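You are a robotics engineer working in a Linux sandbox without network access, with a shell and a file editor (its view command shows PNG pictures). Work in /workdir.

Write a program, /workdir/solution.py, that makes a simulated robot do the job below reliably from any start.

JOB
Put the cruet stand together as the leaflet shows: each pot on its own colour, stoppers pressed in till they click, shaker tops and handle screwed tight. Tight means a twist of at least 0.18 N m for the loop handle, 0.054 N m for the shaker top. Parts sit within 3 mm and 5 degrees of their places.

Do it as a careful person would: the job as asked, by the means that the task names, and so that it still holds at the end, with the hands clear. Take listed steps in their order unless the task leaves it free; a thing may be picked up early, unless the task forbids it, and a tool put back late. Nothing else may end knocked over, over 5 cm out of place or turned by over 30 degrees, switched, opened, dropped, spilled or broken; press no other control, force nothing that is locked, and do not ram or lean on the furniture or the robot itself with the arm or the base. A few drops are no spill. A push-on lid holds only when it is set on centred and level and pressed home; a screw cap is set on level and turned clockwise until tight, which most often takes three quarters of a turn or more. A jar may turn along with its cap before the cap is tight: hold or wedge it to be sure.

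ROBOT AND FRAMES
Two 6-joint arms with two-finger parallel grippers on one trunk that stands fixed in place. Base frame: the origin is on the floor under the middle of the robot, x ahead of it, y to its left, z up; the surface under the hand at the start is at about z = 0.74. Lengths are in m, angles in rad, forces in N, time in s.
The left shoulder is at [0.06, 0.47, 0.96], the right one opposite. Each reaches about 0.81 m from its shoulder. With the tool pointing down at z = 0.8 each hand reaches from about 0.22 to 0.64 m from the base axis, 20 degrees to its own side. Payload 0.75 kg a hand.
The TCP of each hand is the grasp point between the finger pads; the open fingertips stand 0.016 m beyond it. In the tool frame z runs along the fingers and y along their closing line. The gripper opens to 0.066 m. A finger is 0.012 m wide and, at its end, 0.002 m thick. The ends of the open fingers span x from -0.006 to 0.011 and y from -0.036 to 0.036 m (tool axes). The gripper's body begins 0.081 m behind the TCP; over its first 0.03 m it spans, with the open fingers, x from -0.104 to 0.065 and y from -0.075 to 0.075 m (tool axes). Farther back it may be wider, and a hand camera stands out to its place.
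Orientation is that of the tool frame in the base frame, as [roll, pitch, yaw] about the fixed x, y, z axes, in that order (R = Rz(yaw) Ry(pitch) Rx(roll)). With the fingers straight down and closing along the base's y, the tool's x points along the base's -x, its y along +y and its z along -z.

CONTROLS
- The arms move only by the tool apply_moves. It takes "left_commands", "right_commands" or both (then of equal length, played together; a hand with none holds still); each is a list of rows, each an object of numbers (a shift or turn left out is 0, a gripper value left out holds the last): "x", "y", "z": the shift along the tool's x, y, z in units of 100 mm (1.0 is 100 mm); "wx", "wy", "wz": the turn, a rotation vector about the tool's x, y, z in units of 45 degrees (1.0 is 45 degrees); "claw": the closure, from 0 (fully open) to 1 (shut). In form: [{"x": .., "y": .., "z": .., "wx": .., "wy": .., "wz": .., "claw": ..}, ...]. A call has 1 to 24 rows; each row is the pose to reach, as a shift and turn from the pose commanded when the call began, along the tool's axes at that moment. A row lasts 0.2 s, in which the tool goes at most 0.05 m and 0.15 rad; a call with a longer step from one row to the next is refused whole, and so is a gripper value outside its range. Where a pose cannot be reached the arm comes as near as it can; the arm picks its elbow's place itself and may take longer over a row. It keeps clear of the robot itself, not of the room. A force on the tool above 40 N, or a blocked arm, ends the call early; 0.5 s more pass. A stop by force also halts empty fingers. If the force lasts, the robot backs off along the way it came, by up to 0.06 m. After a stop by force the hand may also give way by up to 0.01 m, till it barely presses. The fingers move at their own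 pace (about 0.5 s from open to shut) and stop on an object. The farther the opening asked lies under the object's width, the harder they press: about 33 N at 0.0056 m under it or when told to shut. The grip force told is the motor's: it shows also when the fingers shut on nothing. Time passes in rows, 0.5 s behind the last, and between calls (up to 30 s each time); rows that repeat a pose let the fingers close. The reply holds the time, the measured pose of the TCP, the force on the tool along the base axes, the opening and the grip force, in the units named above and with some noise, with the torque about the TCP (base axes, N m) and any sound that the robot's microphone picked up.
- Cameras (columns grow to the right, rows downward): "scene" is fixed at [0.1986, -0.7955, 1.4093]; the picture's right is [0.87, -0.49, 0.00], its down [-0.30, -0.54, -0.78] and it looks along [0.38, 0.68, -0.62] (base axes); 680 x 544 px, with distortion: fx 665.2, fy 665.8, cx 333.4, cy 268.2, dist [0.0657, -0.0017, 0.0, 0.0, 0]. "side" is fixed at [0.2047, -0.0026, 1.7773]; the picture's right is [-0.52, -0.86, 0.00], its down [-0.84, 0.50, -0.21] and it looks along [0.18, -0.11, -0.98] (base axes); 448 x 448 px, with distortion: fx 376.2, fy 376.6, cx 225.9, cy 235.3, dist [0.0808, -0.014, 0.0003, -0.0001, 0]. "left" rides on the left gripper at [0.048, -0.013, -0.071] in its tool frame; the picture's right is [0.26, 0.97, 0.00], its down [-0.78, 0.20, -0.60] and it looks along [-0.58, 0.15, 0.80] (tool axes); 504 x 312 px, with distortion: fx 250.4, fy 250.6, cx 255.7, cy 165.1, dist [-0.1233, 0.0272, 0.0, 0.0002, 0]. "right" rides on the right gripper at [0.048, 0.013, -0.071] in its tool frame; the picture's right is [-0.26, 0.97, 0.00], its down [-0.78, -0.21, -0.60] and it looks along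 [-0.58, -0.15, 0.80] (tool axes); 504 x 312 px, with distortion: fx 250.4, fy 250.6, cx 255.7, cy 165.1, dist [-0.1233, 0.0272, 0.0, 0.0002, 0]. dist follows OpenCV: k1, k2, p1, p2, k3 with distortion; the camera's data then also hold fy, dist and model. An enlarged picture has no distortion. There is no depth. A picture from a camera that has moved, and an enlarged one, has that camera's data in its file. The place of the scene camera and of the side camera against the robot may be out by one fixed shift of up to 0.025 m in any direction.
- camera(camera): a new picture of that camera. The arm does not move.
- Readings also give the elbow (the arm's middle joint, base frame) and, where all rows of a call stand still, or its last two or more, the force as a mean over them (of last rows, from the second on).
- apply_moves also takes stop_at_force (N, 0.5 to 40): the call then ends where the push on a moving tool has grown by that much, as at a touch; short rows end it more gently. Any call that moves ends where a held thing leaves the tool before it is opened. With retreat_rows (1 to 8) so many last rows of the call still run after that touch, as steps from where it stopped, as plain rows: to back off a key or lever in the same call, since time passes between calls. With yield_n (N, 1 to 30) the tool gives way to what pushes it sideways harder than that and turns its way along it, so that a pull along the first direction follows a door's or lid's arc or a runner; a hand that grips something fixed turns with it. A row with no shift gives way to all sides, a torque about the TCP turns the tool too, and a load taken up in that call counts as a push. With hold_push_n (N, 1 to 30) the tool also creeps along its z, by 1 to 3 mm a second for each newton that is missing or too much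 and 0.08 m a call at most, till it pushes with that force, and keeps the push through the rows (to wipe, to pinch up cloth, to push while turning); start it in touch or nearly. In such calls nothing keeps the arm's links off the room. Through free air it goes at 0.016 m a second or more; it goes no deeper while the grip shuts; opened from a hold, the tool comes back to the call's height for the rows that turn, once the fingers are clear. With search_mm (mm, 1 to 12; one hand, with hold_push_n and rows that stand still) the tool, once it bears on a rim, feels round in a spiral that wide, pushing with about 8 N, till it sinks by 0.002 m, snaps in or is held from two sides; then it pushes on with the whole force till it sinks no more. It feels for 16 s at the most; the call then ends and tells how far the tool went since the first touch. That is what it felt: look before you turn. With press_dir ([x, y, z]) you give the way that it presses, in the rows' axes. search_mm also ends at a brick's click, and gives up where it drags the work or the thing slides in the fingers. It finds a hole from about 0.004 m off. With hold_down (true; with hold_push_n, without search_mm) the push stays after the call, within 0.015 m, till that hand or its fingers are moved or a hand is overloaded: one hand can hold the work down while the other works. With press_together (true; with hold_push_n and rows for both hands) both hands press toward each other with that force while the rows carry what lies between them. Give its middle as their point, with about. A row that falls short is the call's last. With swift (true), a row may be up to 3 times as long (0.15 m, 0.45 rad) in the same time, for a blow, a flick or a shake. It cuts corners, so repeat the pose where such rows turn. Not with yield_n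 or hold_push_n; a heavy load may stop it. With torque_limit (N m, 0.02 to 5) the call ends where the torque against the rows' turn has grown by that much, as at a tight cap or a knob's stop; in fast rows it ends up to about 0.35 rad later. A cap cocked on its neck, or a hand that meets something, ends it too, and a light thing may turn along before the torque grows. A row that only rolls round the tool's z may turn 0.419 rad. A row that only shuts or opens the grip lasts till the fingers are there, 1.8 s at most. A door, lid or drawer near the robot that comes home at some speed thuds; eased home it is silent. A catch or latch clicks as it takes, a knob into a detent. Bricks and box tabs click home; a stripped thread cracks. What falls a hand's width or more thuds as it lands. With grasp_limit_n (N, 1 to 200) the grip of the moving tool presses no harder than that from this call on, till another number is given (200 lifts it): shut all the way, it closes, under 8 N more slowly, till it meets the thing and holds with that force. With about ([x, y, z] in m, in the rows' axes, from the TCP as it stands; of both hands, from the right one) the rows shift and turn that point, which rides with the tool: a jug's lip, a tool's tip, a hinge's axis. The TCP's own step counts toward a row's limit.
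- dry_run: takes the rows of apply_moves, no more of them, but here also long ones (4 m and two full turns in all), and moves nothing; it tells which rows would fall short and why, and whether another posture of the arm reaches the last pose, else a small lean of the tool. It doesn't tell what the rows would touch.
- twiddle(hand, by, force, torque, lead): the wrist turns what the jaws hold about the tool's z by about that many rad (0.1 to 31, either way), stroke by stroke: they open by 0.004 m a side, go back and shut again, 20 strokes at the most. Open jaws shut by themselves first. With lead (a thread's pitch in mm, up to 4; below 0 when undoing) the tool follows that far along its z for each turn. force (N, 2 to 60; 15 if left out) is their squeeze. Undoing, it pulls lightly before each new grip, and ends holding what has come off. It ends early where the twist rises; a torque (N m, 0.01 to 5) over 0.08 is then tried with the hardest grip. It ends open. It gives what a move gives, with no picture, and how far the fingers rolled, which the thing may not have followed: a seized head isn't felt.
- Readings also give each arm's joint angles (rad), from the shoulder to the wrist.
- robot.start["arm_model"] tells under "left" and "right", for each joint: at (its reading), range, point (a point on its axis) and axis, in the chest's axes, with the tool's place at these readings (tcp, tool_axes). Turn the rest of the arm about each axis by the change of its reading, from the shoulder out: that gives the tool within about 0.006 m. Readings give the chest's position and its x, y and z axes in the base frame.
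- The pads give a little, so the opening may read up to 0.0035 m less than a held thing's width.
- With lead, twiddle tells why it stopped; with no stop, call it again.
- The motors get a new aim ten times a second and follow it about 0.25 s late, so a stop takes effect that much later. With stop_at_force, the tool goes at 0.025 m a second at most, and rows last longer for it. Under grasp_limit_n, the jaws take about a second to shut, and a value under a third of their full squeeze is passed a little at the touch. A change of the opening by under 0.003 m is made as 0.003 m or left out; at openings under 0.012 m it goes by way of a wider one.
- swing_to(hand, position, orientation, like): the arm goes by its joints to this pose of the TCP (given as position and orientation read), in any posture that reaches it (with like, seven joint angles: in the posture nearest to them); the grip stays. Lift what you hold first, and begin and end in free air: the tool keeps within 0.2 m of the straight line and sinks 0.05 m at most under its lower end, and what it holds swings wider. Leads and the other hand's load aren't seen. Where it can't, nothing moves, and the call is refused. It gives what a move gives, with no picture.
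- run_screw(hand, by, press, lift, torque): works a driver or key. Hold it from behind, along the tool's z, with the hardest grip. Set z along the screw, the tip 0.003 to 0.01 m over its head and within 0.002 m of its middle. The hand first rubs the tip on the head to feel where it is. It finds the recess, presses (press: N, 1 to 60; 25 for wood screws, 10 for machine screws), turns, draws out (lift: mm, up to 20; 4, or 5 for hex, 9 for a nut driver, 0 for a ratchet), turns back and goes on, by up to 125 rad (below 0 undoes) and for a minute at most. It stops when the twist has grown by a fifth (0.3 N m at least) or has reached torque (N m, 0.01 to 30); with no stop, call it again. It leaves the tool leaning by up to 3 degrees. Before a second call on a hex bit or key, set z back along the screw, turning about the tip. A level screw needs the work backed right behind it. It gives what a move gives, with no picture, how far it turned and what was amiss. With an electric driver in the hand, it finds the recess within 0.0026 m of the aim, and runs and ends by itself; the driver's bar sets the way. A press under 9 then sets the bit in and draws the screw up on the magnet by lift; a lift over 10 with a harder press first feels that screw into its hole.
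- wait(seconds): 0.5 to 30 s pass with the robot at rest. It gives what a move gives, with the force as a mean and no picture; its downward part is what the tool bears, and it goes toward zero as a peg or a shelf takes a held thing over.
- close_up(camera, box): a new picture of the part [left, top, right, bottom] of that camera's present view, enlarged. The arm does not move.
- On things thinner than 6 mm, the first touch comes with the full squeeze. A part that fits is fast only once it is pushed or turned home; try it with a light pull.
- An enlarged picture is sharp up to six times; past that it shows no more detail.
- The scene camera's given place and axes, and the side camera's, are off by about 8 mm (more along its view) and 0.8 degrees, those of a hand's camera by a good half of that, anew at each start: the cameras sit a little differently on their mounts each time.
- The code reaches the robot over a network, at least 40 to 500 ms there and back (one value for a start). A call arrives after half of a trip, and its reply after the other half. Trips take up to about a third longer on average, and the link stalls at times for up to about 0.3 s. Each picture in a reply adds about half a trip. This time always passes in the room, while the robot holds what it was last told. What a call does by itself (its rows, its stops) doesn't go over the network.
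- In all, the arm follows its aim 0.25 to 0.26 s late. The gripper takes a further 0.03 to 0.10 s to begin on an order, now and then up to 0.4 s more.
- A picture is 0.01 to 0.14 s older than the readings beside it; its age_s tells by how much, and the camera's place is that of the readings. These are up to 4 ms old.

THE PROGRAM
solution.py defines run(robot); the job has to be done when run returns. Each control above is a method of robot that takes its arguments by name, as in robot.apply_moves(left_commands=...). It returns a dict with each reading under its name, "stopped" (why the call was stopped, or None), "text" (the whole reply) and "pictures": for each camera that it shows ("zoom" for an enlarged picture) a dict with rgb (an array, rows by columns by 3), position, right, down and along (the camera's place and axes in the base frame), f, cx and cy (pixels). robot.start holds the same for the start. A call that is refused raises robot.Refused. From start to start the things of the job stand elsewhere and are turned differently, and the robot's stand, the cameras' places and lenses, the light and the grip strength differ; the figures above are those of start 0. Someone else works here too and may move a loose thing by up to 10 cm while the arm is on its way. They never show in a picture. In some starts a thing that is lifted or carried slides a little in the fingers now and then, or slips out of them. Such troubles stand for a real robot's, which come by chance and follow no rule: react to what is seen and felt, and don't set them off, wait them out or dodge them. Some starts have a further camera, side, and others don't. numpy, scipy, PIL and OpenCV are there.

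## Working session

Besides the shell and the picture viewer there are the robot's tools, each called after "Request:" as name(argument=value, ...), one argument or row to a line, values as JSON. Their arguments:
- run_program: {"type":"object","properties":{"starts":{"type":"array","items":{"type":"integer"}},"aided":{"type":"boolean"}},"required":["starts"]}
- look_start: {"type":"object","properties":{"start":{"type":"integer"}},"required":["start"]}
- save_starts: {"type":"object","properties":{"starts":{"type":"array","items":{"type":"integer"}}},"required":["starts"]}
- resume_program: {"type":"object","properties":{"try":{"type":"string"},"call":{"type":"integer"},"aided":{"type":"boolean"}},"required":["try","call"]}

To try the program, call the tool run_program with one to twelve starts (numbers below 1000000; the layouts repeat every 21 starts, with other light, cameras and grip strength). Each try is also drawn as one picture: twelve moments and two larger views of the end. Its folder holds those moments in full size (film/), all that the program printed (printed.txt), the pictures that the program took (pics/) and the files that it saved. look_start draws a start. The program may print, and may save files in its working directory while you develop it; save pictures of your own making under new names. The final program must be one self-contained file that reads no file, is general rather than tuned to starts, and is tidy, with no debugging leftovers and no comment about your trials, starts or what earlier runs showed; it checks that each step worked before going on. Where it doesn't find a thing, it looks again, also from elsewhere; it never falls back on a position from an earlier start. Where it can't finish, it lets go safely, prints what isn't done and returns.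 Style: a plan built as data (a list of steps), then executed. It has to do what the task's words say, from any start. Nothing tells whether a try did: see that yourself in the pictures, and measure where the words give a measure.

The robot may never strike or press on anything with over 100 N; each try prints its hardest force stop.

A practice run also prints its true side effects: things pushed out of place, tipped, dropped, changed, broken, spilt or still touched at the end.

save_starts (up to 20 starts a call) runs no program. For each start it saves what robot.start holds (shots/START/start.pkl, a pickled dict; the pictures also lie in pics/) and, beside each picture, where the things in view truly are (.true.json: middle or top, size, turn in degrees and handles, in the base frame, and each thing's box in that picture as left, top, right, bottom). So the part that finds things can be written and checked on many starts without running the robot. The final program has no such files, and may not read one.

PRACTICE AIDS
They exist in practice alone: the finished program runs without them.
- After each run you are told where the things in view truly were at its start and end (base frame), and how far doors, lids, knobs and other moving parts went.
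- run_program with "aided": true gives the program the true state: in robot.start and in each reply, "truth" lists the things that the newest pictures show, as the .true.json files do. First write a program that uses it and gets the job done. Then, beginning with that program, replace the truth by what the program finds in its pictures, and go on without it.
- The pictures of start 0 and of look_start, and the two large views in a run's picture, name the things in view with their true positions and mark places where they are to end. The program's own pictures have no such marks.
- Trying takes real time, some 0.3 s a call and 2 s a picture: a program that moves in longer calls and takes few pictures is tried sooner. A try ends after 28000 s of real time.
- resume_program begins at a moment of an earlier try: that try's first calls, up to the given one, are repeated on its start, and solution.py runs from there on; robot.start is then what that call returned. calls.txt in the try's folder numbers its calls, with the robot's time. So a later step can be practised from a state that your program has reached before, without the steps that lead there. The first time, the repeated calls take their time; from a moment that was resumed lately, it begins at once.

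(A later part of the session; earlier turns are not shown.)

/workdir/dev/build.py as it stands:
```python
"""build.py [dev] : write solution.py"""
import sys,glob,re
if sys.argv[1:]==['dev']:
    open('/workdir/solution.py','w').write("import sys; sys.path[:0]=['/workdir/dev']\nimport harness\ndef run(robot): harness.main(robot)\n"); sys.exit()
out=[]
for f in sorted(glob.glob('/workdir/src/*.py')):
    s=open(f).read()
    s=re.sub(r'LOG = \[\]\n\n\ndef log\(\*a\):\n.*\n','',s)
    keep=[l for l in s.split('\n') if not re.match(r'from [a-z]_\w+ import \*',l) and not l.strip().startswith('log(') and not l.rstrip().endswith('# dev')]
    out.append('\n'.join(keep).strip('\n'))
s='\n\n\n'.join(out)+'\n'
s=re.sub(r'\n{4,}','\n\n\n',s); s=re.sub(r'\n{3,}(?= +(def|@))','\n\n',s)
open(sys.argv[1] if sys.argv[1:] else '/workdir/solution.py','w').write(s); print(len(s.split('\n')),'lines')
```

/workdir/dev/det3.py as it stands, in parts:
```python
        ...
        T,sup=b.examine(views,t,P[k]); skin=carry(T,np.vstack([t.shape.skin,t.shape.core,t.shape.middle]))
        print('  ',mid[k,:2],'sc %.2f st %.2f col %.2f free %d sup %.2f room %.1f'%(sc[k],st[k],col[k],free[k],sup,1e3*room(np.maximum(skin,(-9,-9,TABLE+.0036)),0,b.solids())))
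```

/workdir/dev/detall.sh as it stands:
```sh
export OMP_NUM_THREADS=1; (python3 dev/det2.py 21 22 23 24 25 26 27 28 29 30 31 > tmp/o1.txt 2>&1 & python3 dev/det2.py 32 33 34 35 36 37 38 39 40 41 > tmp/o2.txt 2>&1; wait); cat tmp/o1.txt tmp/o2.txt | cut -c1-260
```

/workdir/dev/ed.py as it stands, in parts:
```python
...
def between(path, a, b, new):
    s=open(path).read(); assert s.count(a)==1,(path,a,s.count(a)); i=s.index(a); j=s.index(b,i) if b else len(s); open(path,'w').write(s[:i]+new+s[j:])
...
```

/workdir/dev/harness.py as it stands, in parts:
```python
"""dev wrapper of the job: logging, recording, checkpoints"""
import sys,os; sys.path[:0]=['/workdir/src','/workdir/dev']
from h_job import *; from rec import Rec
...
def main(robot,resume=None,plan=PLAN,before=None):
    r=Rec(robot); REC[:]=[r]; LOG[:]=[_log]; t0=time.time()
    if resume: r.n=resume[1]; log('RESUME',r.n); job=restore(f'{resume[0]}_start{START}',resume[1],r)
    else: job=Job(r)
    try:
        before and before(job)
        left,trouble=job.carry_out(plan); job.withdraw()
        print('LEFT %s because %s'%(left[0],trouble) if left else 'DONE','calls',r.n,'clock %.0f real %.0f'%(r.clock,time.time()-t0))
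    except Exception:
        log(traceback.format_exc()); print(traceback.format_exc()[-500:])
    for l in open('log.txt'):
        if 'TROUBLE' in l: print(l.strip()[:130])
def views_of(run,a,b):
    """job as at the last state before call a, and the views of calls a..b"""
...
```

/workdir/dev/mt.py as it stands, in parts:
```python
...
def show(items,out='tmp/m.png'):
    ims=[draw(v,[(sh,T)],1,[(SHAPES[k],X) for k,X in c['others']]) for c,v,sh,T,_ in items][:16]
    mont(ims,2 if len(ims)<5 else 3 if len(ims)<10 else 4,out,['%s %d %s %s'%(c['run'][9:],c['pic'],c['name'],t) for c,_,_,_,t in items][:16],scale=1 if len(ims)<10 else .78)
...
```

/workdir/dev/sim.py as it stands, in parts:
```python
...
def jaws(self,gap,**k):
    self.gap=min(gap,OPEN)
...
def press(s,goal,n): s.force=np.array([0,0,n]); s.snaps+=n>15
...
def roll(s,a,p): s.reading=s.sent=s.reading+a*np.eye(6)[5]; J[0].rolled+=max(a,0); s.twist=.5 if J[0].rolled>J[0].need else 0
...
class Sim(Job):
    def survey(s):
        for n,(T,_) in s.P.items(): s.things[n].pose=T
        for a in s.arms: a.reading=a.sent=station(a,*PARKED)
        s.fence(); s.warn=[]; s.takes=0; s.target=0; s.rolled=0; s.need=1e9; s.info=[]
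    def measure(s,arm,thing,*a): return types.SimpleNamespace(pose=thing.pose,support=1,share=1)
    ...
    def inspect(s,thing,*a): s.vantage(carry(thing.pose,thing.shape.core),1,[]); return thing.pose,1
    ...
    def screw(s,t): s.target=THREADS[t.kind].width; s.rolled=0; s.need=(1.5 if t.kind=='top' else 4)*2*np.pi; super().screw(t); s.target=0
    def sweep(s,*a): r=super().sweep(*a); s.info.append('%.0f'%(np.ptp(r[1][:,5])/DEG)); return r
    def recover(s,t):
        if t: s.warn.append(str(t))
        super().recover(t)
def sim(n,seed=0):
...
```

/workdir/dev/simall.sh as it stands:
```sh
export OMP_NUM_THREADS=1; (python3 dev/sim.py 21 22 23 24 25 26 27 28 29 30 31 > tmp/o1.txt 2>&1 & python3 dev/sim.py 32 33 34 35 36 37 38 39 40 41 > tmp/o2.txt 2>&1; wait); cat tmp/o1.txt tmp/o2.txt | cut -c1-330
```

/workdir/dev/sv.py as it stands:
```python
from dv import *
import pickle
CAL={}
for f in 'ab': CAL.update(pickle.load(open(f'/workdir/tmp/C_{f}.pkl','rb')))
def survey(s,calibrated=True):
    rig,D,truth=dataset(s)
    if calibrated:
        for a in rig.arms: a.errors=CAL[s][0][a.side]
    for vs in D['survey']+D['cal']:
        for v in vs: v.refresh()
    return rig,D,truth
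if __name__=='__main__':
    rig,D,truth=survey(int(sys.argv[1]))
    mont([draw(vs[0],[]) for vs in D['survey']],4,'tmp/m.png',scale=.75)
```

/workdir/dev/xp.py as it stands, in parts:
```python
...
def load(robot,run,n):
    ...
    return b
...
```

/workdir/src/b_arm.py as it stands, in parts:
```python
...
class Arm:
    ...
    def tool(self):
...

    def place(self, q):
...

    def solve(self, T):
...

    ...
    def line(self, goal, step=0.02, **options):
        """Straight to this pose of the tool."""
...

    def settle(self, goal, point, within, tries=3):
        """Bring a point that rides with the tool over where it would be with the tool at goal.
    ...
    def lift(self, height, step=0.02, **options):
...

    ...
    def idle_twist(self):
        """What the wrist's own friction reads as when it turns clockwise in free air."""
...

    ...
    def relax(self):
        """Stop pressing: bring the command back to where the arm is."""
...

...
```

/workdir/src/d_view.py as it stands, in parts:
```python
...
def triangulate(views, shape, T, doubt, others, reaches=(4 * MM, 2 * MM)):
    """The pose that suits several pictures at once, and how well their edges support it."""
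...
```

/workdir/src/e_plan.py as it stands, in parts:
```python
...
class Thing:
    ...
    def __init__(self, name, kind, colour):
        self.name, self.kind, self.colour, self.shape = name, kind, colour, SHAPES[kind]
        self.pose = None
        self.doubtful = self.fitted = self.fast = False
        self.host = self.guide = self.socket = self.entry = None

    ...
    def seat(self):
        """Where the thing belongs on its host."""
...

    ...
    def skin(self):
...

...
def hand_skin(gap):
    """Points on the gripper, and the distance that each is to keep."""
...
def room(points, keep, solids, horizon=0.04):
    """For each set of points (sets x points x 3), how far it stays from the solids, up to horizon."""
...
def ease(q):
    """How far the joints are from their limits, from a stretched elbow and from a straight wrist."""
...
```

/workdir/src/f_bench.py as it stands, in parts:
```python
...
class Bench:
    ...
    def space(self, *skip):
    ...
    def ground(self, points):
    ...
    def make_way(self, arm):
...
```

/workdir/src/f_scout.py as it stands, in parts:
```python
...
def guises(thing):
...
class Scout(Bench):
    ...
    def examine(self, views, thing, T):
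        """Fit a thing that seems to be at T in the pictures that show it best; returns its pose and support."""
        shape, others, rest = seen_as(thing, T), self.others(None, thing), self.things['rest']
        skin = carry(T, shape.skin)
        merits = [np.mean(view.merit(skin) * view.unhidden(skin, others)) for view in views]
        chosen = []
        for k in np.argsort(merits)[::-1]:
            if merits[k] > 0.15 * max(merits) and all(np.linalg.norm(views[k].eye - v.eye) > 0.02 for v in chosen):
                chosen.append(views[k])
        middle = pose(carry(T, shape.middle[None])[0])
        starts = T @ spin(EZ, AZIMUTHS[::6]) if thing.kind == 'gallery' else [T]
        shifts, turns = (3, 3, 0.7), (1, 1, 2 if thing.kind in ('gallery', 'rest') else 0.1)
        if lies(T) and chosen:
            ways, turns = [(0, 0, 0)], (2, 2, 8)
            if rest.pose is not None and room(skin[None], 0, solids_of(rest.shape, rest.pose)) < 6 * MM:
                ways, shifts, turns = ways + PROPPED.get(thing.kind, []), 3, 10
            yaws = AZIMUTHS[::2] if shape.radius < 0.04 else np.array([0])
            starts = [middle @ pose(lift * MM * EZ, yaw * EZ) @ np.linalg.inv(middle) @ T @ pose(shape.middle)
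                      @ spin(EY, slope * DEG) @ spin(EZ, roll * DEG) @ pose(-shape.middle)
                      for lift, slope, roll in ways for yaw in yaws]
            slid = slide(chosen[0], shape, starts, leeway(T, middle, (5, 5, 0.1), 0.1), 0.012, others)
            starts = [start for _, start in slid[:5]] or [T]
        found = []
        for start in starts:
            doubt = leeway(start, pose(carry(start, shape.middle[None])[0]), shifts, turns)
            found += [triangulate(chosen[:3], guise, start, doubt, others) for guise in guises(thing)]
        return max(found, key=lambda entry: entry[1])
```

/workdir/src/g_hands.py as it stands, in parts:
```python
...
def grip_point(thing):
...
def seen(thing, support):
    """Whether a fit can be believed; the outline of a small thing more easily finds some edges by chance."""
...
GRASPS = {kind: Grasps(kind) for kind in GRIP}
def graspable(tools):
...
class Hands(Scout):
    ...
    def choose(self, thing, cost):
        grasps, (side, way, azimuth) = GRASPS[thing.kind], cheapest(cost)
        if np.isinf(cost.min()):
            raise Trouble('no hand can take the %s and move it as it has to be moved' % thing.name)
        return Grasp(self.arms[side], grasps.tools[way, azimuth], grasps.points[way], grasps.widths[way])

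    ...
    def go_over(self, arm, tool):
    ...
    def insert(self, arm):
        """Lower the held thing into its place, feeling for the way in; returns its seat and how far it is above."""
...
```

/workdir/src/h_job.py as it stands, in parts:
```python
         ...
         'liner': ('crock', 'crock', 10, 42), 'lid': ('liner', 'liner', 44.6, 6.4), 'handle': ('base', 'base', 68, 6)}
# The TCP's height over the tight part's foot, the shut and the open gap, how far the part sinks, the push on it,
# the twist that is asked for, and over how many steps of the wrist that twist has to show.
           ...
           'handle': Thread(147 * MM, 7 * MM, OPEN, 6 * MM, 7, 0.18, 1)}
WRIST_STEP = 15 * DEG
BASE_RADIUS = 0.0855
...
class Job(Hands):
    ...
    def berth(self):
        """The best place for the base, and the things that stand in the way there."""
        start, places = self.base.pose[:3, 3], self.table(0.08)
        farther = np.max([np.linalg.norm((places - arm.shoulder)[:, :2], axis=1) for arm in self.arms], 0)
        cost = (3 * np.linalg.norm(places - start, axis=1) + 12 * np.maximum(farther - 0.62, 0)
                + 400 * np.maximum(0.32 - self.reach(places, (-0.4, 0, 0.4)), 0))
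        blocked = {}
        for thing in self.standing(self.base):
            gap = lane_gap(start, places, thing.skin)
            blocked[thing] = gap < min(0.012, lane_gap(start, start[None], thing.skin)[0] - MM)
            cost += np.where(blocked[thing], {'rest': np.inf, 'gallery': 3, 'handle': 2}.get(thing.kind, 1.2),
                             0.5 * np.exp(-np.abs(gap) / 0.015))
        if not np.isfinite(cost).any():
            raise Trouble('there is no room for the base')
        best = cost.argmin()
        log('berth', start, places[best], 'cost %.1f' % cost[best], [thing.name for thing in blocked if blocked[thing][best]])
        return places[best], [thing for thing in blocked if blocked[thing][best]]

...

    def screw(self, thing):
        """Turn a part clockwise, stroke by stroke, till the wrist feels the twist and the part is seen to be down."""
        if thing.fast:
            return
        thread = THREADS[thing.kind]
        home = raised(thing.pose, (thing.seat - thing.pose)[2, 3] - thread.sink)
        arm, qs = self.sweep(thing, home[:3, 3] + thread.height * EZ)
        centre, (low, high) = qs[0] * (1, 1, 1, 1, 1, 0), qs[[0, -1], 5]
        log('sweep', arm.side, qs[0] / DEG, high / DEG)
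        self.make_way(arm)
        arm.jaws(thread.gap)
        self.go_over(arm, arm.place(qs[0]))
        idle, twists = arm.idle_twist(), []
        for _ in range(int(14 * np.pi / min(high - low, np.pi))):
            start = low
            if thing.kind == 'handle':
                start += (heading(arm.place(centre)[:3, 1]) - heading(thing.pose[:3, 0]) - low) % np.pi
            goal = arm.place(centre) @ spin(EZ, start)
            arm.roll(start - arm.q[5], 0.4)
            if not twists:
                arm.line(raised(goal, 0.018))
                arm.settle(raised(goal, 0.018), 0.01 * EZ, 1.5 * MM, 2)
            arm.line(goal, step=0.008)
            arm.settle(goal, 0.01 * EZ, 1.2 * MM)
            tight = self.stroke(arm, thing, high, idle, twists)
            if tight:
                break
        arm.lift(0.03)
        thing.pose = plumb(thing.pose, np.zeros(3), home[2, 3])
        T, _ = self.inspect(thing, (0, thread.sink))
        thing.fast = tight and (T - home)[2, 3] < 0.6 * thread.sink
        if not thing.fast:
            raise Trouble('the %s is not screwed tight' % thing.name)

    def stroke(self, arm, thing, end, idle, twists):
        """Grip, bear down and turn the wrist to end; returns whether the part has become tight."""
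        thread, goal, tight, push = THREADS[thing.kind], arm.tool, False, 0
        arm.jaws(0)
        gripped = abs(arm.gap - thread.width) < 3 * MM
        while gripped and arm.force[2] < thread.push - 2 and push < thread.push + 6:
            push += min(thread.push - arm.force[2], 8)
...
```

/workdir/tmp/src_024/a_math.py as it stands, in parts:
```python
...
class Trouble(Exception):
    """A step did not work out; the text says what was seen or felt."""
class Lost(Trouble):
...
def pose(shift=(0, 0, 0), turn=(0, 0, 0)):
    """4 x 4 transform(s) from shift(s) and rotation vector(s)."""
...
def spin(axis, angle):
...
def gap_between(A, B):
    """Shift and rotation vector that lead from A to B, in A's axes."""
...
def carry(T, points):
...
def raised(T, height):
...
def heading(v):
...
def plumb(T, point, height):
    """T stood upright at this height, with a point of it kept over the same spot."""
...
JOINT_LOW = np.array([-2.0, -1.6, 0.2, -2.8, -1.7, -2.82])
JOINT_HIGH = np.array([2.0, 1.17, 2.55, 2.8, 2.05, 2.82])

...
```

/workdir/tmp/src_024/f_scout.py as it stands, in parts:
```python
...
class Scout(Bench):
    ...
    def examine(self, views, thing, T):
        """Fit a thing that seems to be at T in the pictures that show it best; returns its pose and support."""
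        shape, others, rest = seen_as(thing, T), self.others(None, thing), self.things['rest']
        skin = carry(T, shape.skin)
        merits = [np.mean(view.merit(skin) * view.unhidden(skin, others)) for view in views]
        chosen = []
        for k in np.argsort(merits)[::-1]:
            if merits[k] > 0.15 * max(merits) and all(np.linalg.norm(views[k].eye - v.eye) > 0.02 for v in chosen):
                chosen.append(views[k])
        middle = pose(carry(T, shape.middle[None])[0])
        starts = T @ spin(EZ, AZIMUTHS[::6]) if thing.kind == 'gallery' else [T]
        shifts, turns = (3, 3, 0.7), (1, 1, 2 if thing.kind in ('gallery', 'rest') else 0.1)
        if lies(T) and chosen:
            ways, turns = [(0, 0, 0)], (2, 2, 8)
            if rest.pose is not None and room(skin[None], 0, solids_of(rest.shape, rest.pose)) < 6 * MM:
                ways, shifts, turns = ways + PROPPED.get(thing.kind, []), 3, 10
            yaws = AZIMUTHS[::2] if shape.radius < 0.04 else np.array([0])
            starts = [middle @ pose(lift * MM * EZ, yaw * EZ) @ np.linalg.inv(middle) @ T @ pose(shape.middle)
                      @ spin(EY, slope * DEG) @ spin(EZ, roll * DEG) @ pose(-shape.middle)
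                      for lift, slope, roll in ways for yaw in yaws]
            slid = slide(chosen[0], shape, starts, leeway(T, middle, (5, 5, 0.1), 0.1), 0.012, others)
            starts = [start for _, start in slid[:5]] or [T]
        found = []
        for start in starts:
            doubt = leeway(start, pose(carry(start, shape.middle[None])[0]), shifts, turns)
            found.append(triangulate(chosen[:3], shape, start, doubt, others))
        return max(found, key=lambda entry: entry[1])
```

```bash
cd /workdir && grep -v calibrate tmp/det_27.txt | tail -22; grep handle tmp/det_25.txt; cat dev/show.py; python3 - <<'EOF'
import pickle,numpy as np
np.set_printoptions(precision=3,suppress=True)
for s in (25,27):
    P=pickle.load(open(f'/workdir/tmp/det_old/det_{s}.pkl','rb'))
    for n in ('first top','second top','handle','collar','rest'): print(s,n,P[n][0][:3,3],P[n][0][:3,2])
EOF
```

```text
base 0.23 0.21 0.17 0.1 0.1 0.08 0.08 0.07
spot [ 0.5 20.5  0. ]
base 0.2 0.04 0.04 0.03 0.03 0.03 0.03 0.03
base 0.39 0.11 0.09 0.09 0.07 0.07 0.07 0.07
  found rest 0.71 [410.47 303.42 759.64] 0
  found gallery 0.58 [638.59 269.52 749.99] 1
  found vinegar cruet 0.58 [ 607.76 -226.88  794.23] 1
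  found oil cruet 0.48 [ 610.66 -157.89  794.63] 1
  found sauce cruet 0.47 [604.68 -73.63 793.57] 1
  found salt shaker 0.74 [310.19   1.02 770.89] 0
  found crock 0.61 [429.62 -79.5  766.09] 1
  found lid 0.61 [ 496.78 -232.49  754.54] 1
  found collar 0.58 [658.68  46.93 755.18] 1
  found first top 0.58 [ 355.74 -157.86  750.31] 0
  found liner 0.54 [516.82 -52.   765.07] 0
  found pepper shaker 0.50 [ 519.04 -161.08  771.06] 1
  found second top 0.41 [484.76 330.81 751.15] 0
  found vinegar stopper 0.58 [411.51  27.63 749.68] 93
  found sauce stopper 0.56 [317.72  67.23 750.52] 90
  found oil stopper 0.39 [332.04 193.01 749.86] 91
missing ['handle']
  found handle 0.34 [272.22 181.54 748.13] 94
"""show.py S name... : crops of the best survey views with found outlines"""
from sv import *; import xp; from f_scout import *
def crop(v,shape,T,items,size=300,pad=1.25):
    c=carry(T,shape.middle[None]); r=max(shape.radius*pad,.03)/v.pixel(c[0]); u=v.project(c)[0]; k=size/(2*r)
    M=np.array([[k,0,size/2-k*u[0]],[0,k,size/2-k*u[1]]]); im=cv2.warpAffine(v.rgb[:,:,::-1].copy(),M,(size,size),flags=cv2.INTER_CUBIC)
    for sh,P in items:
        for p in v.project(carry(P,v.outline(sh,P)[0]))@M[:,:2].T+M[:,2]: cv2.circle(im,tuple(int(round(a*8)) for a in p),5,(255,0,255),-1,cv2.LINE_AA,3)
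    return im
def best(views,shape,T,n=1):
    m=[v.merit(carry(T,shape.skin)).mean() for v in views]; return [views[k] for k in np.argsort(m)[::-1][:n]]
if __name__=='__main__':
    ims=[];lab=[]
    for s in map(int,sys.argv[1].split(',')):
        rig,D,truth=survey(s); views=[vs[i] for vs in D['survey'] for i in (0,1,3)]; P=pickle.load(open(f'tmp/det_{s}.pkl','rb'))
        for n,k,c in KIT:
            if any(a in n for a in sys.argv[2].split(',')) and P[n][0] is not None:
                for v in best(views,SHAPES[k],P[n][0],int(sys.argv[3])): ims.append(crop(v,SHAPES[k],P[n][0],[(SHAPES[k],P[n][0])],int(sys.argv[4]))); lab.append('%d %s'%(s,n))
    mont(ims,1500//int(sys.argv[4]),'tmp/m.png',lab)
25 first top [ 0.334 -0.026  0.74 ] [0. 0. 1.]
25 second top [ 0.413 -0.088  0.74 ] [-0.  0.  1.]
25 handle [0.328 0.278 0.762] [-0.103 -0.986 -0.133]
25 collar [0.351 0.023 0.74 ] [-0. -0.  1.]
25 rest [0.375 0.198 0.74 ] [-0.     0.001  1.   ]
27 first top [ 0.355 -0.158  0.74 ] [-0.  0.  1.]
27 second top [0.302 0.134 0.74 ] [-0. -0.  1.]
27 handle [0.371 0.292 0.763] [ 0.949  0.304 -0.082]
27 collar [0.659 0.047 0.74 ] [0.001 0.    1.   ]
27 rest [0.41  0.305 0.74 ] [0. 0. 1.]
```

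```bash
cd /workdir && cat > tmp/e1.py <<'EOF'
import sys; sys.path.insert(0,'/workdir/dev'); from ed import *
sub(S,"""            found += [triangulate(chosen[:3], guise, start, doubt, others) for guise in guises(thing)]
""","""            found.append(triangulate(chosen[:3], shape, start, doubt, others))
""")
EOF
python3 tmp/e1.py; export OMP_NUM_THREADS=1; python3 dev/det2.py 25 41 33 & python3 dev/det2.py 27 30 39; wait; grep "top\|handle" tmp/det_27.txt tmp/det_25.txt; python3 dev/show.py 25,27,41 handle 3 500
```

```text
27 33s bias [-0.2  0.6  0.1] mad 0.8 ['oil stopper 1mm 0d m0.39', 'second top 1mm 0d m0.41', 'handle 2mm 1d m0.37']
25 37s bias [ 0.9  0.1 -0.1] mad 1.1 ['handle 2mm 1d m0.42']
30 33s bias [ 1.6 -0.2 -0. ] mad 1.1 ['second top 1mm 0d m0.42', 'handle 2mm 1d m0.43']
41 39s bias [-0.7 -0.4  0. ] mad 1.1 ['collar 0mm 0d m0.37', 'second top 1mm 1d m0.42', 'handle 6mm 7d m0.31']
39 35s bias [-0.6 -1.1  0.1] mad 1.4 ['collar 1mm 0d m0.42', 'second top 2mm 0d m0.37', 'handle 3mm 1d m0.43']
33 35s bias [1.  0.3 0. ] mad 1.4 ['second top 2mm 0d m0.41', 'handle 5mm 8d m0.31']
tmp/det_27.txt:  found first top 0.58 [ 355.74 -157.86  750.31] 0
tmp/det_27.txt:  found second top 0.41 [302.16 131.81 750.22] 0
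tmp/det_27.txt:  found handle 0.37 [438.98 312.97 756.52] 94
tmp/det_27.txt:  found vinegar stopper 0.58 [411.51  27.63 749.68] 93
tmp/det_27.txt:  found sauce stopper 0.56 [317.72  67.23 750.52] 90
tmp/det_27.txt:  found oil stopper 0.39 [332.04 193.01 749.86] 91
tmp/det_25.txt:  found first top 0.61 [333.2  -26.77 749.99] 0
tmp/det_25.txt:  found second top 0.53 [412.26 -88.18 749.92] 1
tmp/det_25.txt:  found handle 0.42 [319.65 207.8  754.78] 97
tmp/det_25.txt:  found sauce stopper 0.57 [ 314.03 -132.13  750.69] 94
tmp/det_25.txt:  found oil stopper 0.57 [529.88 289.76 751.56] 92
tmp/det_25.txt:  found vinegar stopper 0.56 [ 480.55 -161.84  749.79] 93
```

View /workdir/tmp/m.png

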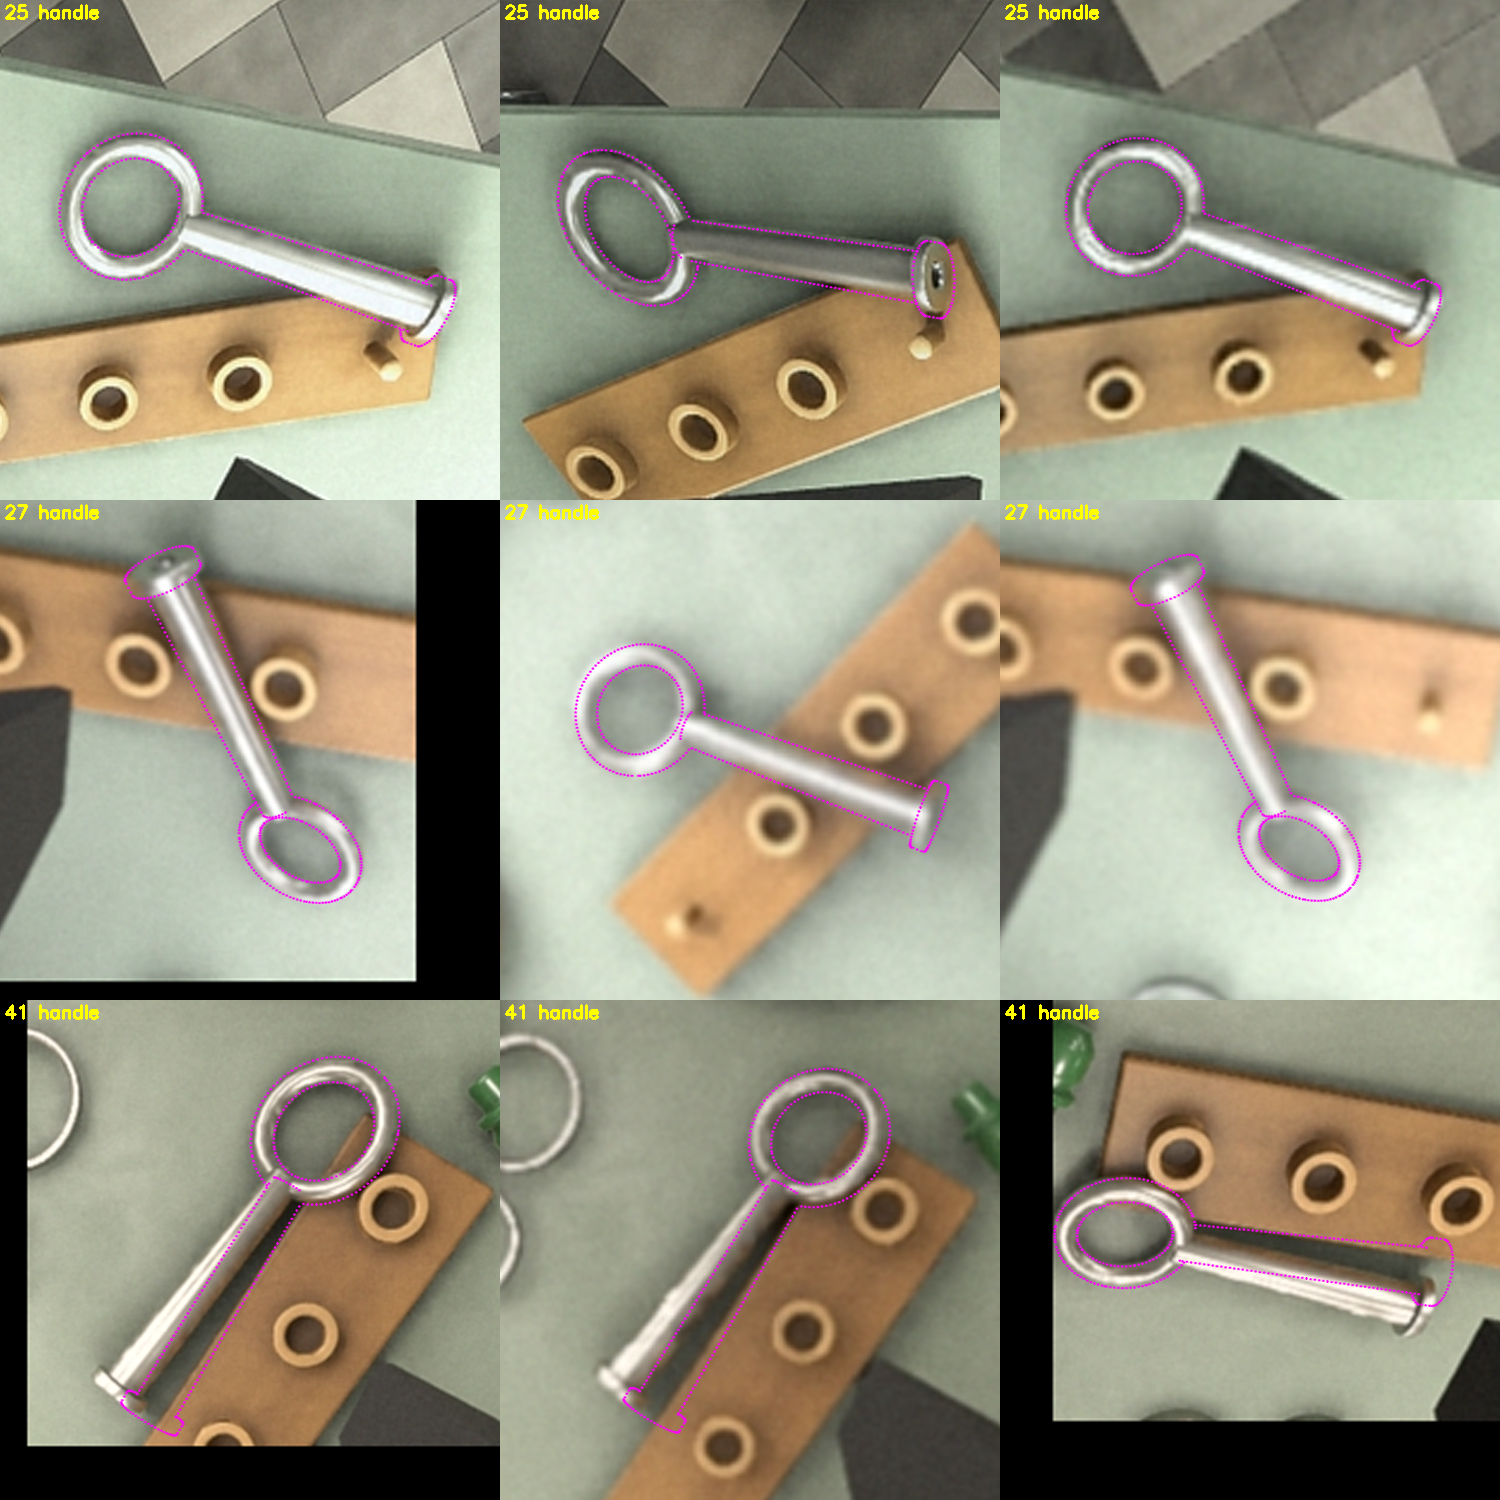

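```bash
cd /workdir && cat > tmp/e1.py <<'EOF'
import sys; sys.path.insert(0,'/workdir/dev'); from ed import *
sub(S,"else np.array([0])","else np.array([0, -5, 5, -10, 10]) * DEG")
between(H,"# The TCP's height over","WRIST_STEP",'''# The TCP's height over the part's foot when it is tight and when it is just set on, the shut and the open gap,
# how far the part sinks and in how many turns, the push on it, the twist that is asked for, and over how many
# steps of the wrist that twist has to show.
Thread = collections.namedtuple('Thread', 'heights width gap sink turns push twist steps')
THREADS = {'top': Thread((21 * MM, 17 * MM), 34.5 * MM, 44 * MM, 5.4 * MM, 1.5, 14, 0.054, 7),
           'handle': Thread((147 * MM, 147 * MM), 7 * MM, OPEN, 6 * MM, 4, 6, 0.18, 1)}
''')
between(H,"    def screw(self","    def recover",'''    def screw(self, thing):
        """Turn a part clockwise, stroke by stroke, till the wrist feels the twist and the part is seen to be down."""
        if thing.fast:
            return
        thread = THREADS[thing.kind]
        bottom = thing.seat[2, 3] - thread.sink
        arm, qs = self.sweep(thing, np.append(thing.pose[:2, 3], bottom + thread.heights[0]))
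        centre, (low, high) = arm.place(qs[0] * (1, 1, 1, 1, 1, 0)), qs[[0, -1], 5]
        log('sweep', arm.side, qs[0] / DEG, high / DEG)
        self.make_way(arm)
        arm.jaws(thread.gap)
        self.go_over(arm, arm.place(qs[0]))
        idle, twists = arm.idle_twist(), []
        for _ in range(int((thread.turns + 3) * 2 * np.pi / min(high - low, np.pi))):
            start, foot = low, thing.pose[2, 3]
            if thing.kind == 'handle':
                start += (heading(centre[:3, 1]) - heading(thing.pose[:3, 0]) - low) % np.pi
            height = foot + np.interp(foot - bottom, (0, thread.sink), thread.heights)
            goal = raised(centre, height - centre[2, 3]) @ spin(EZ, start)
            arm.roll(start - arm.q[5], 0.4)
            if not twists:
                arm.line(raised(goal, 0.018))
                arm.settle(raised(goal, 0.018), 0.01 * EZ, 1.5 * MM, 2)
            arm.line(goal, step=0.008)
            arm.settle(goal, 0.01 * EZ, 1.2 * MM)
            tight = self.stroke(arm, thing, high, idle, twists)
            foot -= (arm.q[5] - start) / (2 * np.pi) * thread.sink / thread.turns
            thing.pose = pose((*thing.pose[:2, 3], max(foot, bottom)), heading(arm.tool[:3, 1]) * EZ)
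            if tight:
                break
        arm.lift(0.03)
        thing.pose = plumb(thing.pose, np.zeros(3), bottom)
        T, support = self.inspect(thing, (0, thread.sink))
        if not seen(thing, support + 0.1):
            raise Lost(thing)
        thing.pose = plumb(T, grip_point(thing), np.clip(T[2, 3], bottom, bottom + thread.sink))
        thing.fast = tight and T[2, 3] - bottom < 0.6 * thread.sink
        if not thing.fast:
            raise Trouble('the %s is not screwed tight' % thing.name)

    def stroke(self, arm, thing, end, idle, twists):
        """Grip, bear down and turn the wrist to end; returns whether the part has become tight."""
        thread, goal, tight, push = THREADS[thing.kind], arm.tool, False, 0
        arm.jaws(0)
        gripped = abs(arm.gap - thread.width) < 3.5 * MM
        while gripped and arm.force[2] < thread.push - 2 and push < thread.push + 6:
            push += min(thread.push - arm.force[2], 8)
            arm.press(goal, push)
        first = len(twists); log('stroke gap %.1f push %.1f' % (arm.gap * 1e3, push), (arm.tool - goal)[:3, 3] * 1e3, arm.force)  # dev
        while gripped and not tight and arm.q[5] < end - 4 * DEG:
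            gripped = not arm.roll(min(end - arm.q[5], WRIST_STEP), 0.1)
            twists.append(arm.twist - idle)
            tight = len(twists) >= thread.steps and np.mean(twists[-thread.steps:]) > 1.6 * thread.twist
        log('   idle %.2f' % idle, np.array(twists[first:]), (arm.tool - goal)[:3, 3] * 1e3, arm.force, 'gap %.1f' % (arm.gap * 1e3))
        arm.relax()
        arm.jaws(thread.gap)
        if not gripped:
            arm.lift(0.03)
            raise Lost(thing)
        return tight

''')
EOF
python3 tmp/e1.py; export OMP_NUM_THREADS=1; python3 dev/det2.py 25 41  & python3 dev/det2.py 27 33; wait
sed -i 's/s.warn=\[\]; s.takes=0/s.warn=[]; s.takes=0/' dev/sim.py; time bash dev/simall.sh
```

```text
27 36s bias [-0.2  0.6  0.1] mad 0.8 ['oil stopper 1mm 0d m0.39', 'second top 1mm 0d m0.41', 'handle 2mm 1d m0.38']
25 40s bias [ 0.9  0.1 -0.1] mad 1.1 ['handle 2mm 1d m0.42']
33 38s bias [1.  0.6 0. ] mad 1.2 ['second top 2mm 0d m0.41']
41 38s bias [-0.3 -0.4  0. ] mad 1.4 ['collar 0mm 0d m0.37', 'second top 2mm 1d m0.42', 'handle 6mm 5d m0.40']
21 19s takes 19 [ 0.45 -0.16] second_top DRAG19 gallery 80 80 295  
22 29s takes 21 [ 0.48 -0.14] oil_cruet crock DRAG14 oil_stopper sauce_stopper 110 110 295  
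23 31s takes 20 [ 0.39 -0.09] crock DRAG11 sauce_stopper 110 110 295  
24 42s takes 23 [ 0.38 -0.04] sauce_stopper salt_shaker lid DRAG15 oil_stopper vinegar_stopper 110 110 295  
25 25s takes 19 [ 0.43 -0.1 ] vinegar_stopper second_top DRAG14 110 110 290  
26 26s takes 19 [ 0.38 -0.04] second_top handle DRAG14 110 110 295  
27 8s takes 2 [0.43 0.1 ] vinegar_stopper DRAG11 ['no hand can take the collar and move it as it has to be moved', 'no hand can take the collar and move it as it has to be moved', 'no hand can take the collar and move it as it has to be moved', 'no hand can take the collar and move it as it has to be moved', 'no hand can take th
28 21s takes 18 [ 0.45 -0.12] collar DRAG14 110 110 295  
29 22s takes 19 [ 0.45 -0.11] collar salt_shaker DRAG17 110 110 295  
30 34s takes 25 [ 0.41 -0.08] oil_cruet sauce_cruet oil_stopper first_top crock lid DRAG28 110 second_top 110 crock 295  
31 23s takes 18 [ 0.39 -0.08] liner DRAG9 105 105 290  
32 21s takes 18 [0.5  0.25] DRAG7 sauce_cruet 105 105 295  
33 24s takes 19 [ 0.41 -0.1 ] pepper_shaker DRAG11 110 110 handle 295  
34 26s takes 20 [ 0.42 -0.09] oil_cruet vinegar_stopper DRAG17 110 110 295  
35 26s takes 20 [ 0.45 -0.12] sauce_stopper first_top DRAG12 110 110 295  
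36 21s takes 17 [ 0.42 -0.09] DRAG7 105 105 295  
37 35s takes 22 [0.48 0.19] collar oil_stopper first_top DRAG15 vinegar_stopper 55 55 liner 290  
38 27s takes 19 [ 0.43 -0.11] sauce_stopper liner DRAG18 105 105 290  
39 20s takes 18 [ 0.44 -0.11] DRAG6 105 105 295  
40 2s takes 0 [0.55 0.06] ['no hand can take the gallery and move it as it has to be moved', 'no hand can take the gallery and move it as it has to be moved', 'no hand can take the gallery and move it as it has to be moved', 'no hand can take the gallery and move it as it has to be moved', 'no hand can take the gallery and move 
41 23s takes 20 [ 0.43 -0.1 ] liner lid DRAG14 110 110 290  
real	4m43.718s
user	8m6.811s
sys	0m14.688s
```

```bash
cd /workdir && head -12 tmp/sim_27.txt | cut -c1-200; head -8 tmp/sim_40.txt | cut -c1-200; cat dev/simplot.py; python3 - <<'EOF'
import pickle,numpy as np
np.set_printoptions(precision=3,suppress=True)
for s in (27,40):
    P=pickle.load(open(f'/workdir/tmp/det_{s}.pkl','rb'))
    print(s,*['%s %s'%(n,T[:2,3]) for n,(T,_) in P.items()])
EOF
```

```text
== station base
berth [0.54 0.08 0.74] [0.43 0.1  0.74] cost 3.0 ['vinegar stopper']
plan vinegar stopper direct inf pick 0.2 put 0.0
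  staged 6.4 [0.5  0.22 0.75]
take vinegar stopper left miss [ 0. -0. -0.] gap 20.0 of 36 at [1.2 0.  9. ] tilt 80 q [-50.  48.  74.  -4.  46.  16.] [-0.2  0.3 -0.1]
drag cost 0.5
take base left miss [0. 0. 0.] gap 8.0 of 24 at [ 1.2 -0.   9. ] tilt 20 q [-43.  55.  58.  14.  51. 140.] [-0.2  0.3 -0.1]
  drag [ 0. -0. -0.] [-0.2  0.3 -0.1] 8.0
== fit collar
plan collar direct inf pick inf put 0.2
TROUBLE Trouble('no hand can take the collar and move it as it has to be moved')
plan collar direct inf pick inf put 0.2
== station base
berth [0.55 0.06 0.74] [0.45 0.16 0.74] cost 5.5 ['gallery']
plan gallery direct inf pick 0.1 put 0.0
  staged inf False
TROUBLE Trouble('no hand can take the gallery and move it as it has to be moved')
berth [0.55 0.06 0.74] [0.45 0.16 0.74] cost 5.5 ['gallery']
plan gallery direct inf pick 0.1 put 0.0
  staged inf False
from sim import *; from mont import mont
COL={'green':(0,160,0),'brown':(30,70,130),'red':(0,0,220),'yellow':(0,200,220),'blue':(200,60,0),'white':(180,180,180),'black':(0,0,0),'metal':(130,110,110),'wood':(80,150,200)}
def plot(b):
    im=np.full((560,900,3),255,np.uint8); px=lambda p:(int(450-p[1]*1000),int(560-(p[0]-.2)*1000))
    for p in b.table(0): cv2.circle(im,px(p),0,(200,200,200))
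    for a in b.arms: cv2.circle(im,px(a.shoulder),580,(255,200,200))
    for t in b.standing():
        for p in carry(t.pose,t.shape.points)[::3]: cv2.circle(im,px(p),0,COL[t.colour])
        cv2.putText(im,t.name[:9],px(t.middle),0,.4,(0,0,0))
    return im
if __name__=='__main__':
    ns=[int(n) for n in sys.argv[1:]]; mont([plot(sim(n)) for n in ns],2,'tmp/m.png',ns,scale=.9)
27 base [0.54  0.081] collar [0.659 0.047] gallery [0.639 0.27 ] oil cruet [ 0.61  -0.158] vinegar cruet [ 0.608 -0.228] sauce cruet [ 0.604 -0.073] oil stopper [0.347 0.205] vinegar stopper [0.42  0.013] sauce stopper [0.333 0.078] salt shaker [0.31  0.002] pepper shaker [ 0.52  -0.161] first top [ 0.355 -0.157] second top [0.303 0.134] crock [ 0.43  -0.079] liner [ 0.517 -0.052] lid [ 0.497 -0.233] handle [0.372 0.292] rest [0.411 0.305]
40 base [0.555 0.057] collar [0.332 0.078] gallery [0.484 0.276] oil cruet [ 0.646 -0.165] vinegar cruet [ 0.436 -0.25 ] sauce cruet [ 0.508 -0.263] oil stopper [0.338 0.198] vinegar stopper [0.327 0.012] sauce stopper [ 0.434 -0.15 ] salt shaker [ 0.357 -0.246] pepper shaker [ 0.557 -0.118] first top [ 0.276 -0.092] second top [ 0.279 -0.246] crock [ 0.614 -0.273] liner [ 0.341 -0.173] lid [ 0.637 -0.093] handle [ 0.34  -0.053] rest [0.309 0.25 ]
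```

```bash
cd /workdir && cat > tmp/t6.py <<'EOF'
import sys; sys.path[:0]=['/workdir/dev']
from sim import *
import h_job
b=sim(27); t=b.things['collar']; g=GRASPS['collar']; tools=t.pose@g.tools; sp=b.space(t); skin,keep=hand_skin(.028); tl=np.repeat(np.arange(-170,181,10),2)
for a in b.arms:
    q=a.solve(tools); m=np.minimum(ease(q),ease(a.solve(raised(tools,.03)))); ok=g.usable&graspable(tools)&(m>-.05)
    for w,z in np.argwhere(ok):
        P=carry(tools[w,z],skin); h=P[:,2]-sp.ground(P)-2*keep
        if w%2==0: print(a.side,tl[w],z*10,'ease %.2f'%m[w,z],(q[w,z]/DEG).round(),'head %.1f'%(h.min()*1e3),skin[h.argmin()]*1e3,'room %.1f'%(room(P[None],keep,sp.solids)[0]*1e3))
EOF
OMP_NUM_THREADS=1 python3 tmp/t6.py | cut -c1-200
```

```text
27 8s takes 2 [0.43 0.1 ] vinegar_stopper DRAG11 ['no hand can take the collar and move it as it has to be moved', 'no hand can take the collar and move it as it has to be moved', 'no hand can take th
left -70 140 ease -0.03 [ -34.   68.   59. -162.   19.  -15.] head -58.5 [-104.  -24.  -81.] room 11.8
left -70 150 ease -0.03 [-37.  69.  59. 157.  19.  19.] head -58.4 [-104.  -24.  -81.] room 11.5
left -60 130 ease -0.02 [-31.  68.  52. -87.  16. -84.] head -36.5 [-104.  -24.  -81.] room 21.6
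left -60 160 ease -0.03 [-40.  69.  51.  85.  18.  85.] head -36.4 [-104.  -24.  -81.] room -6.4
left -50 130 ease -0.05 [ -31.   70.   43.  -37.   23. -133.] head -13.1 [-104.  -24.  -81.] room 21.5
left -50 140 ease -0.03 [ -34.   68.   47.  -16.   16. -161.] head -13.1 [-104.  -24.  -81.] room 3.9
left -50 150 ease -0.02 [-37.  68.  46.  19.  17. 157.] head -13.1 [-104.  -24.  -81.] room -6.3
left 50 320 ease -0.02 [-34.  68.  46. -15.  17.  18.] head 10.6 [ 7.5 15.5 16. ] room 32.0
left 50 330 ease -0.02 [-37.  68.  46.  19.  17. -23.] head 10.6 [ 7.5 15.5 16. ] room 32.0
left 60 310 ease -0.02 [-31.  68.  52. -85.  16.  95.] head -0.7 [ 62.  22. -68.] room 32.0
left 60 340 ease -0.03 [-40.  69.  51.  83.  18. -94.] head -0.6 [ 62.  22. -68.] room 19.0
left 70 310 ease -0.05 [ -30.   70.   56. -127.   23.  136.] head -17.3 [ 62.  22. -68.] room 21.1
left 70 330 ease -0.02 [ -37.   68.   59.  157.   19. -161.] head -17.3 [ 62.  22. -68.] room 13.0
```

```bash
cd /workdir && python3 - <<'EOF'
import pickle
s=pickle.load(open('shots/0/start.pkl','rb'))
for h in ('left','right'):
    m=s['arm_model'][h]
    for j in (m['joints'] if 'joints' in m else m): print(h,j)
EOF
```

```text
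left at
left range
left point
left axis
left slides
left tcp
left tool_axes
right at
right range
right point
right axis
right slides
right tcp
right tool_axes
```

```bash
cd /workdir && python3 - <<'EOF'
import pickle
s=pickle.load(open('shots/0/start.pkl','rb'))
for h in ('left','right'):
    m=s['arm_model'][h]; print(m['range'],m['at'])
EOF
```

```text
[[-3.05433, 3.05433], [-1.81514, 1.22173], [0.0, 0.0], [0.03491, 3.10669], [-3.05433, 3.05433], [-1.8326, 2.19911], [-3.05433, 3.05433]] [0.98018, 0.66968, 0.0, 0.71663, -0.00017, 1.77919, 0.97546]
[[-3.05433, 3.05433], [-1.81514, 1.22173], [0.0, 0.0], [0.03491, 3.10669], [-3.05433, 3.05433], [-1.8326, 2.19911], [-3.05433, 3.05433]] [0.31765, -0.06109, 0.0, 1.56015, -0.0007, 1.66208, 0.31625]
```

```bash
cd /workdir && cat > solution.py <<'EOF'
import sys; sys.path[:0]=['/workdir/dev']
from harness import *
def run(robot):
    a=Arm(robot,'left')
    for q2 in (63,65,66,67,68,69,70):
        goal=a.place(np.array([-34,q2,46,-15,17,18])*DEG); m=gap_between(a.tool,goal)/np.repeat([.1,np.pi/4],3)
        r=robot.dry_run(left_commands=[dict(zip(('x','y','z','wx','wy','wz'),map(float,m)))]); print(q2,r['text'][:330].replace('\n',' | '))
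EOF
```

```text
(no output)
```

Request:
run_program(
  starts=[27],
)

```text
start 27: the program ran to its end; ended at 1 s after 7 calls; force stops 0; side effects: none; picture: runs/025_start27/film.png
truly, at the start (base frame, m): cruet base middle [0.54, 0.08, 0.777], turned -90.0 degrees; spacer collar middle [0.658, 0.047, 0.755], turned 9.0 degrees; ring gallery middle [0.637, 0.268, 0.75], turned 93.0 degrees; oil cruet middle [0.611, -0.159, 0.794], turned -176.0 degrees; vinegar cruet middle [0.609, -0.228, 0.794], turned 124.0 degrees; sauce cruet middle [0.603, -0.072, 0.794], turned -95.0 degrees; salt shaker middle [0.311, 0.002, 0.77], turned 71.0 degrees; mustard crock middle [0.43, -0.079, 0.766], turned -131.0 degrees; mustard liner middle [0.516, -0.051, 0.765], turned 43.0 degrees; mustard lid middle [0.497, -0.233, 0.753], turned 95.0 degrees; pepper shaker middle [0.52, -0.162, 0.77], turned 17.0 degrees; loop handle middle [0.44, 0.313, 0.756], turned 107.0 degrees; oil stopper middle [0.333, 0.194, 0.75], turned 130.0 degrees; vinegar stopper middle [0.412, 0.029, 0.75], turned -160.0 degrees; sauce stopper middle [0.319, 0.067, 0.75], turned -147.0 degrees; shaker top middle [0.303, 0.133, 0.75], turned -40.0 degrees
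truly, at the end (base frame, m): cruet base middle [0.54, 0.08, 0.777], turned -90.0 degrees; spacer collar middle [0.658, 0.047, 0.755], turned 9.0 degrees; ring gallery middle [0.637, 0.268, 0.75], turned 93.0 degrees; oil cruet middle [0.611, -0.159, 0.794], turned -176.0 degrees; vinegar cruet middle [0.609, -0.228, 0.794], turned 124.0 degrees; sauce cruet middle [0.603, -0.072, 0.794], turned -95.0 degrees; salt shaker middle [0.311, 0.002, 0.77], turned 71.0 degrees; mustard crock middle [0.43, -0.079, 0.766], turned -131.0 degrees; mustard liner middle [0.516, -0.051, 0.765], turned 43.0 degrees; mustard lid middle [0.497, -0.233, 0.753], turned 95.0 degrees; pepper shaker middle [0.52, -0.162, 0.77], turned 17.0 degrees; loop handle middle [0.44, 0.313, 0.756], turned 107.0 degrees; oil stopper middle [0.333, 0.194, 0.75], turned 130.0 degrees; vinegar stopper middle [0.412, 0.029, 0.75], turned -160.0 degrees; sauce stopper middle [0.319, 0.067, 0.75], turned -147.0 degrees; shaker top middle [0.303, 0.133, 0.75], turned -40.0 degrees
63 every row is in reach
65 every row is in reach
66 every row is in reach
67 every row is in reach
68 every row is in reach
69 every row is in reach
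70 every row is in reach
```

```bash
cd /workdir && cat > tmp/e1.py <<'EOF'
import sys; sys.path.insert(0,'/workdir/dev'); from ed import *
sub(A,"[2.0, 1.17,","[2.0, 1.21,")
sub(E,"self.doubtful = self.fitted = self.fast = False","self.doubtful = self.stuck = self.fitted = self.fast = False")
sub(G,"""        if np.isinf(cost.min()):
            raise Trouble('no hand can take""","""        thing.stuck = np.isinf(cost.min())
        if thing.stuck:
            raise Trouble('no hand can take""")
sub(H,"""            cost += np.where(blocked[thing], {'rest': np.inf, 'gallery': 3, 'handle': 2}.get(thing.kind, 1.2),
                             0.5 * np.exp(-np.abs(gap) / 0.015))""","""            bother = {'rest': np.inf, 'gallery': 3, 'handle': 2}.get(thing.kind, 1.2) + 100 * thing.stuck
            cost += np.where(blocked[thing], bother, 0.5 * np.exp(-np.abs(gap) / 0.015))""")
EOF
python3 tmp/e1.py; export OMP_NUM_THREADS=1; python3 dev/sim.py 27 & python3 dev/sim.py 40; wait; python3 dev/build.py dev
```

```text
27 22s takes 18 [0.44 0.1 ] vinegar_stopper DRAG10 110 110 295  
40 32s takes 21 [0.36 0.06] collar vinegar_stopper handle DRAG20 oil_stopper 110 80 290  
```

```bash
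cd /workdir && sed -i "s/'clock %.0f real %.0f'%(r.clock,time.time()-t0))/'clock %.0f real %.0f cpu %.0f rss %d'%(r.clock,time.time()-t0,time.process_time(),__import__('resource').getrusage(0).ru_maxrss\/1024))/" dev/harness.py && grep -n rss dev/harness.py | cut -c1-100; free -m
```

```text
29:        print('LEFT %s because %s'%(left[0],trouble) if left else 'DONE','calls',r.n,'clock %.0f 
               total        used        free      shared  buff/cache   available
Mem:            3987         373        3290          13         555        3614
Swap:              0           0           0
```

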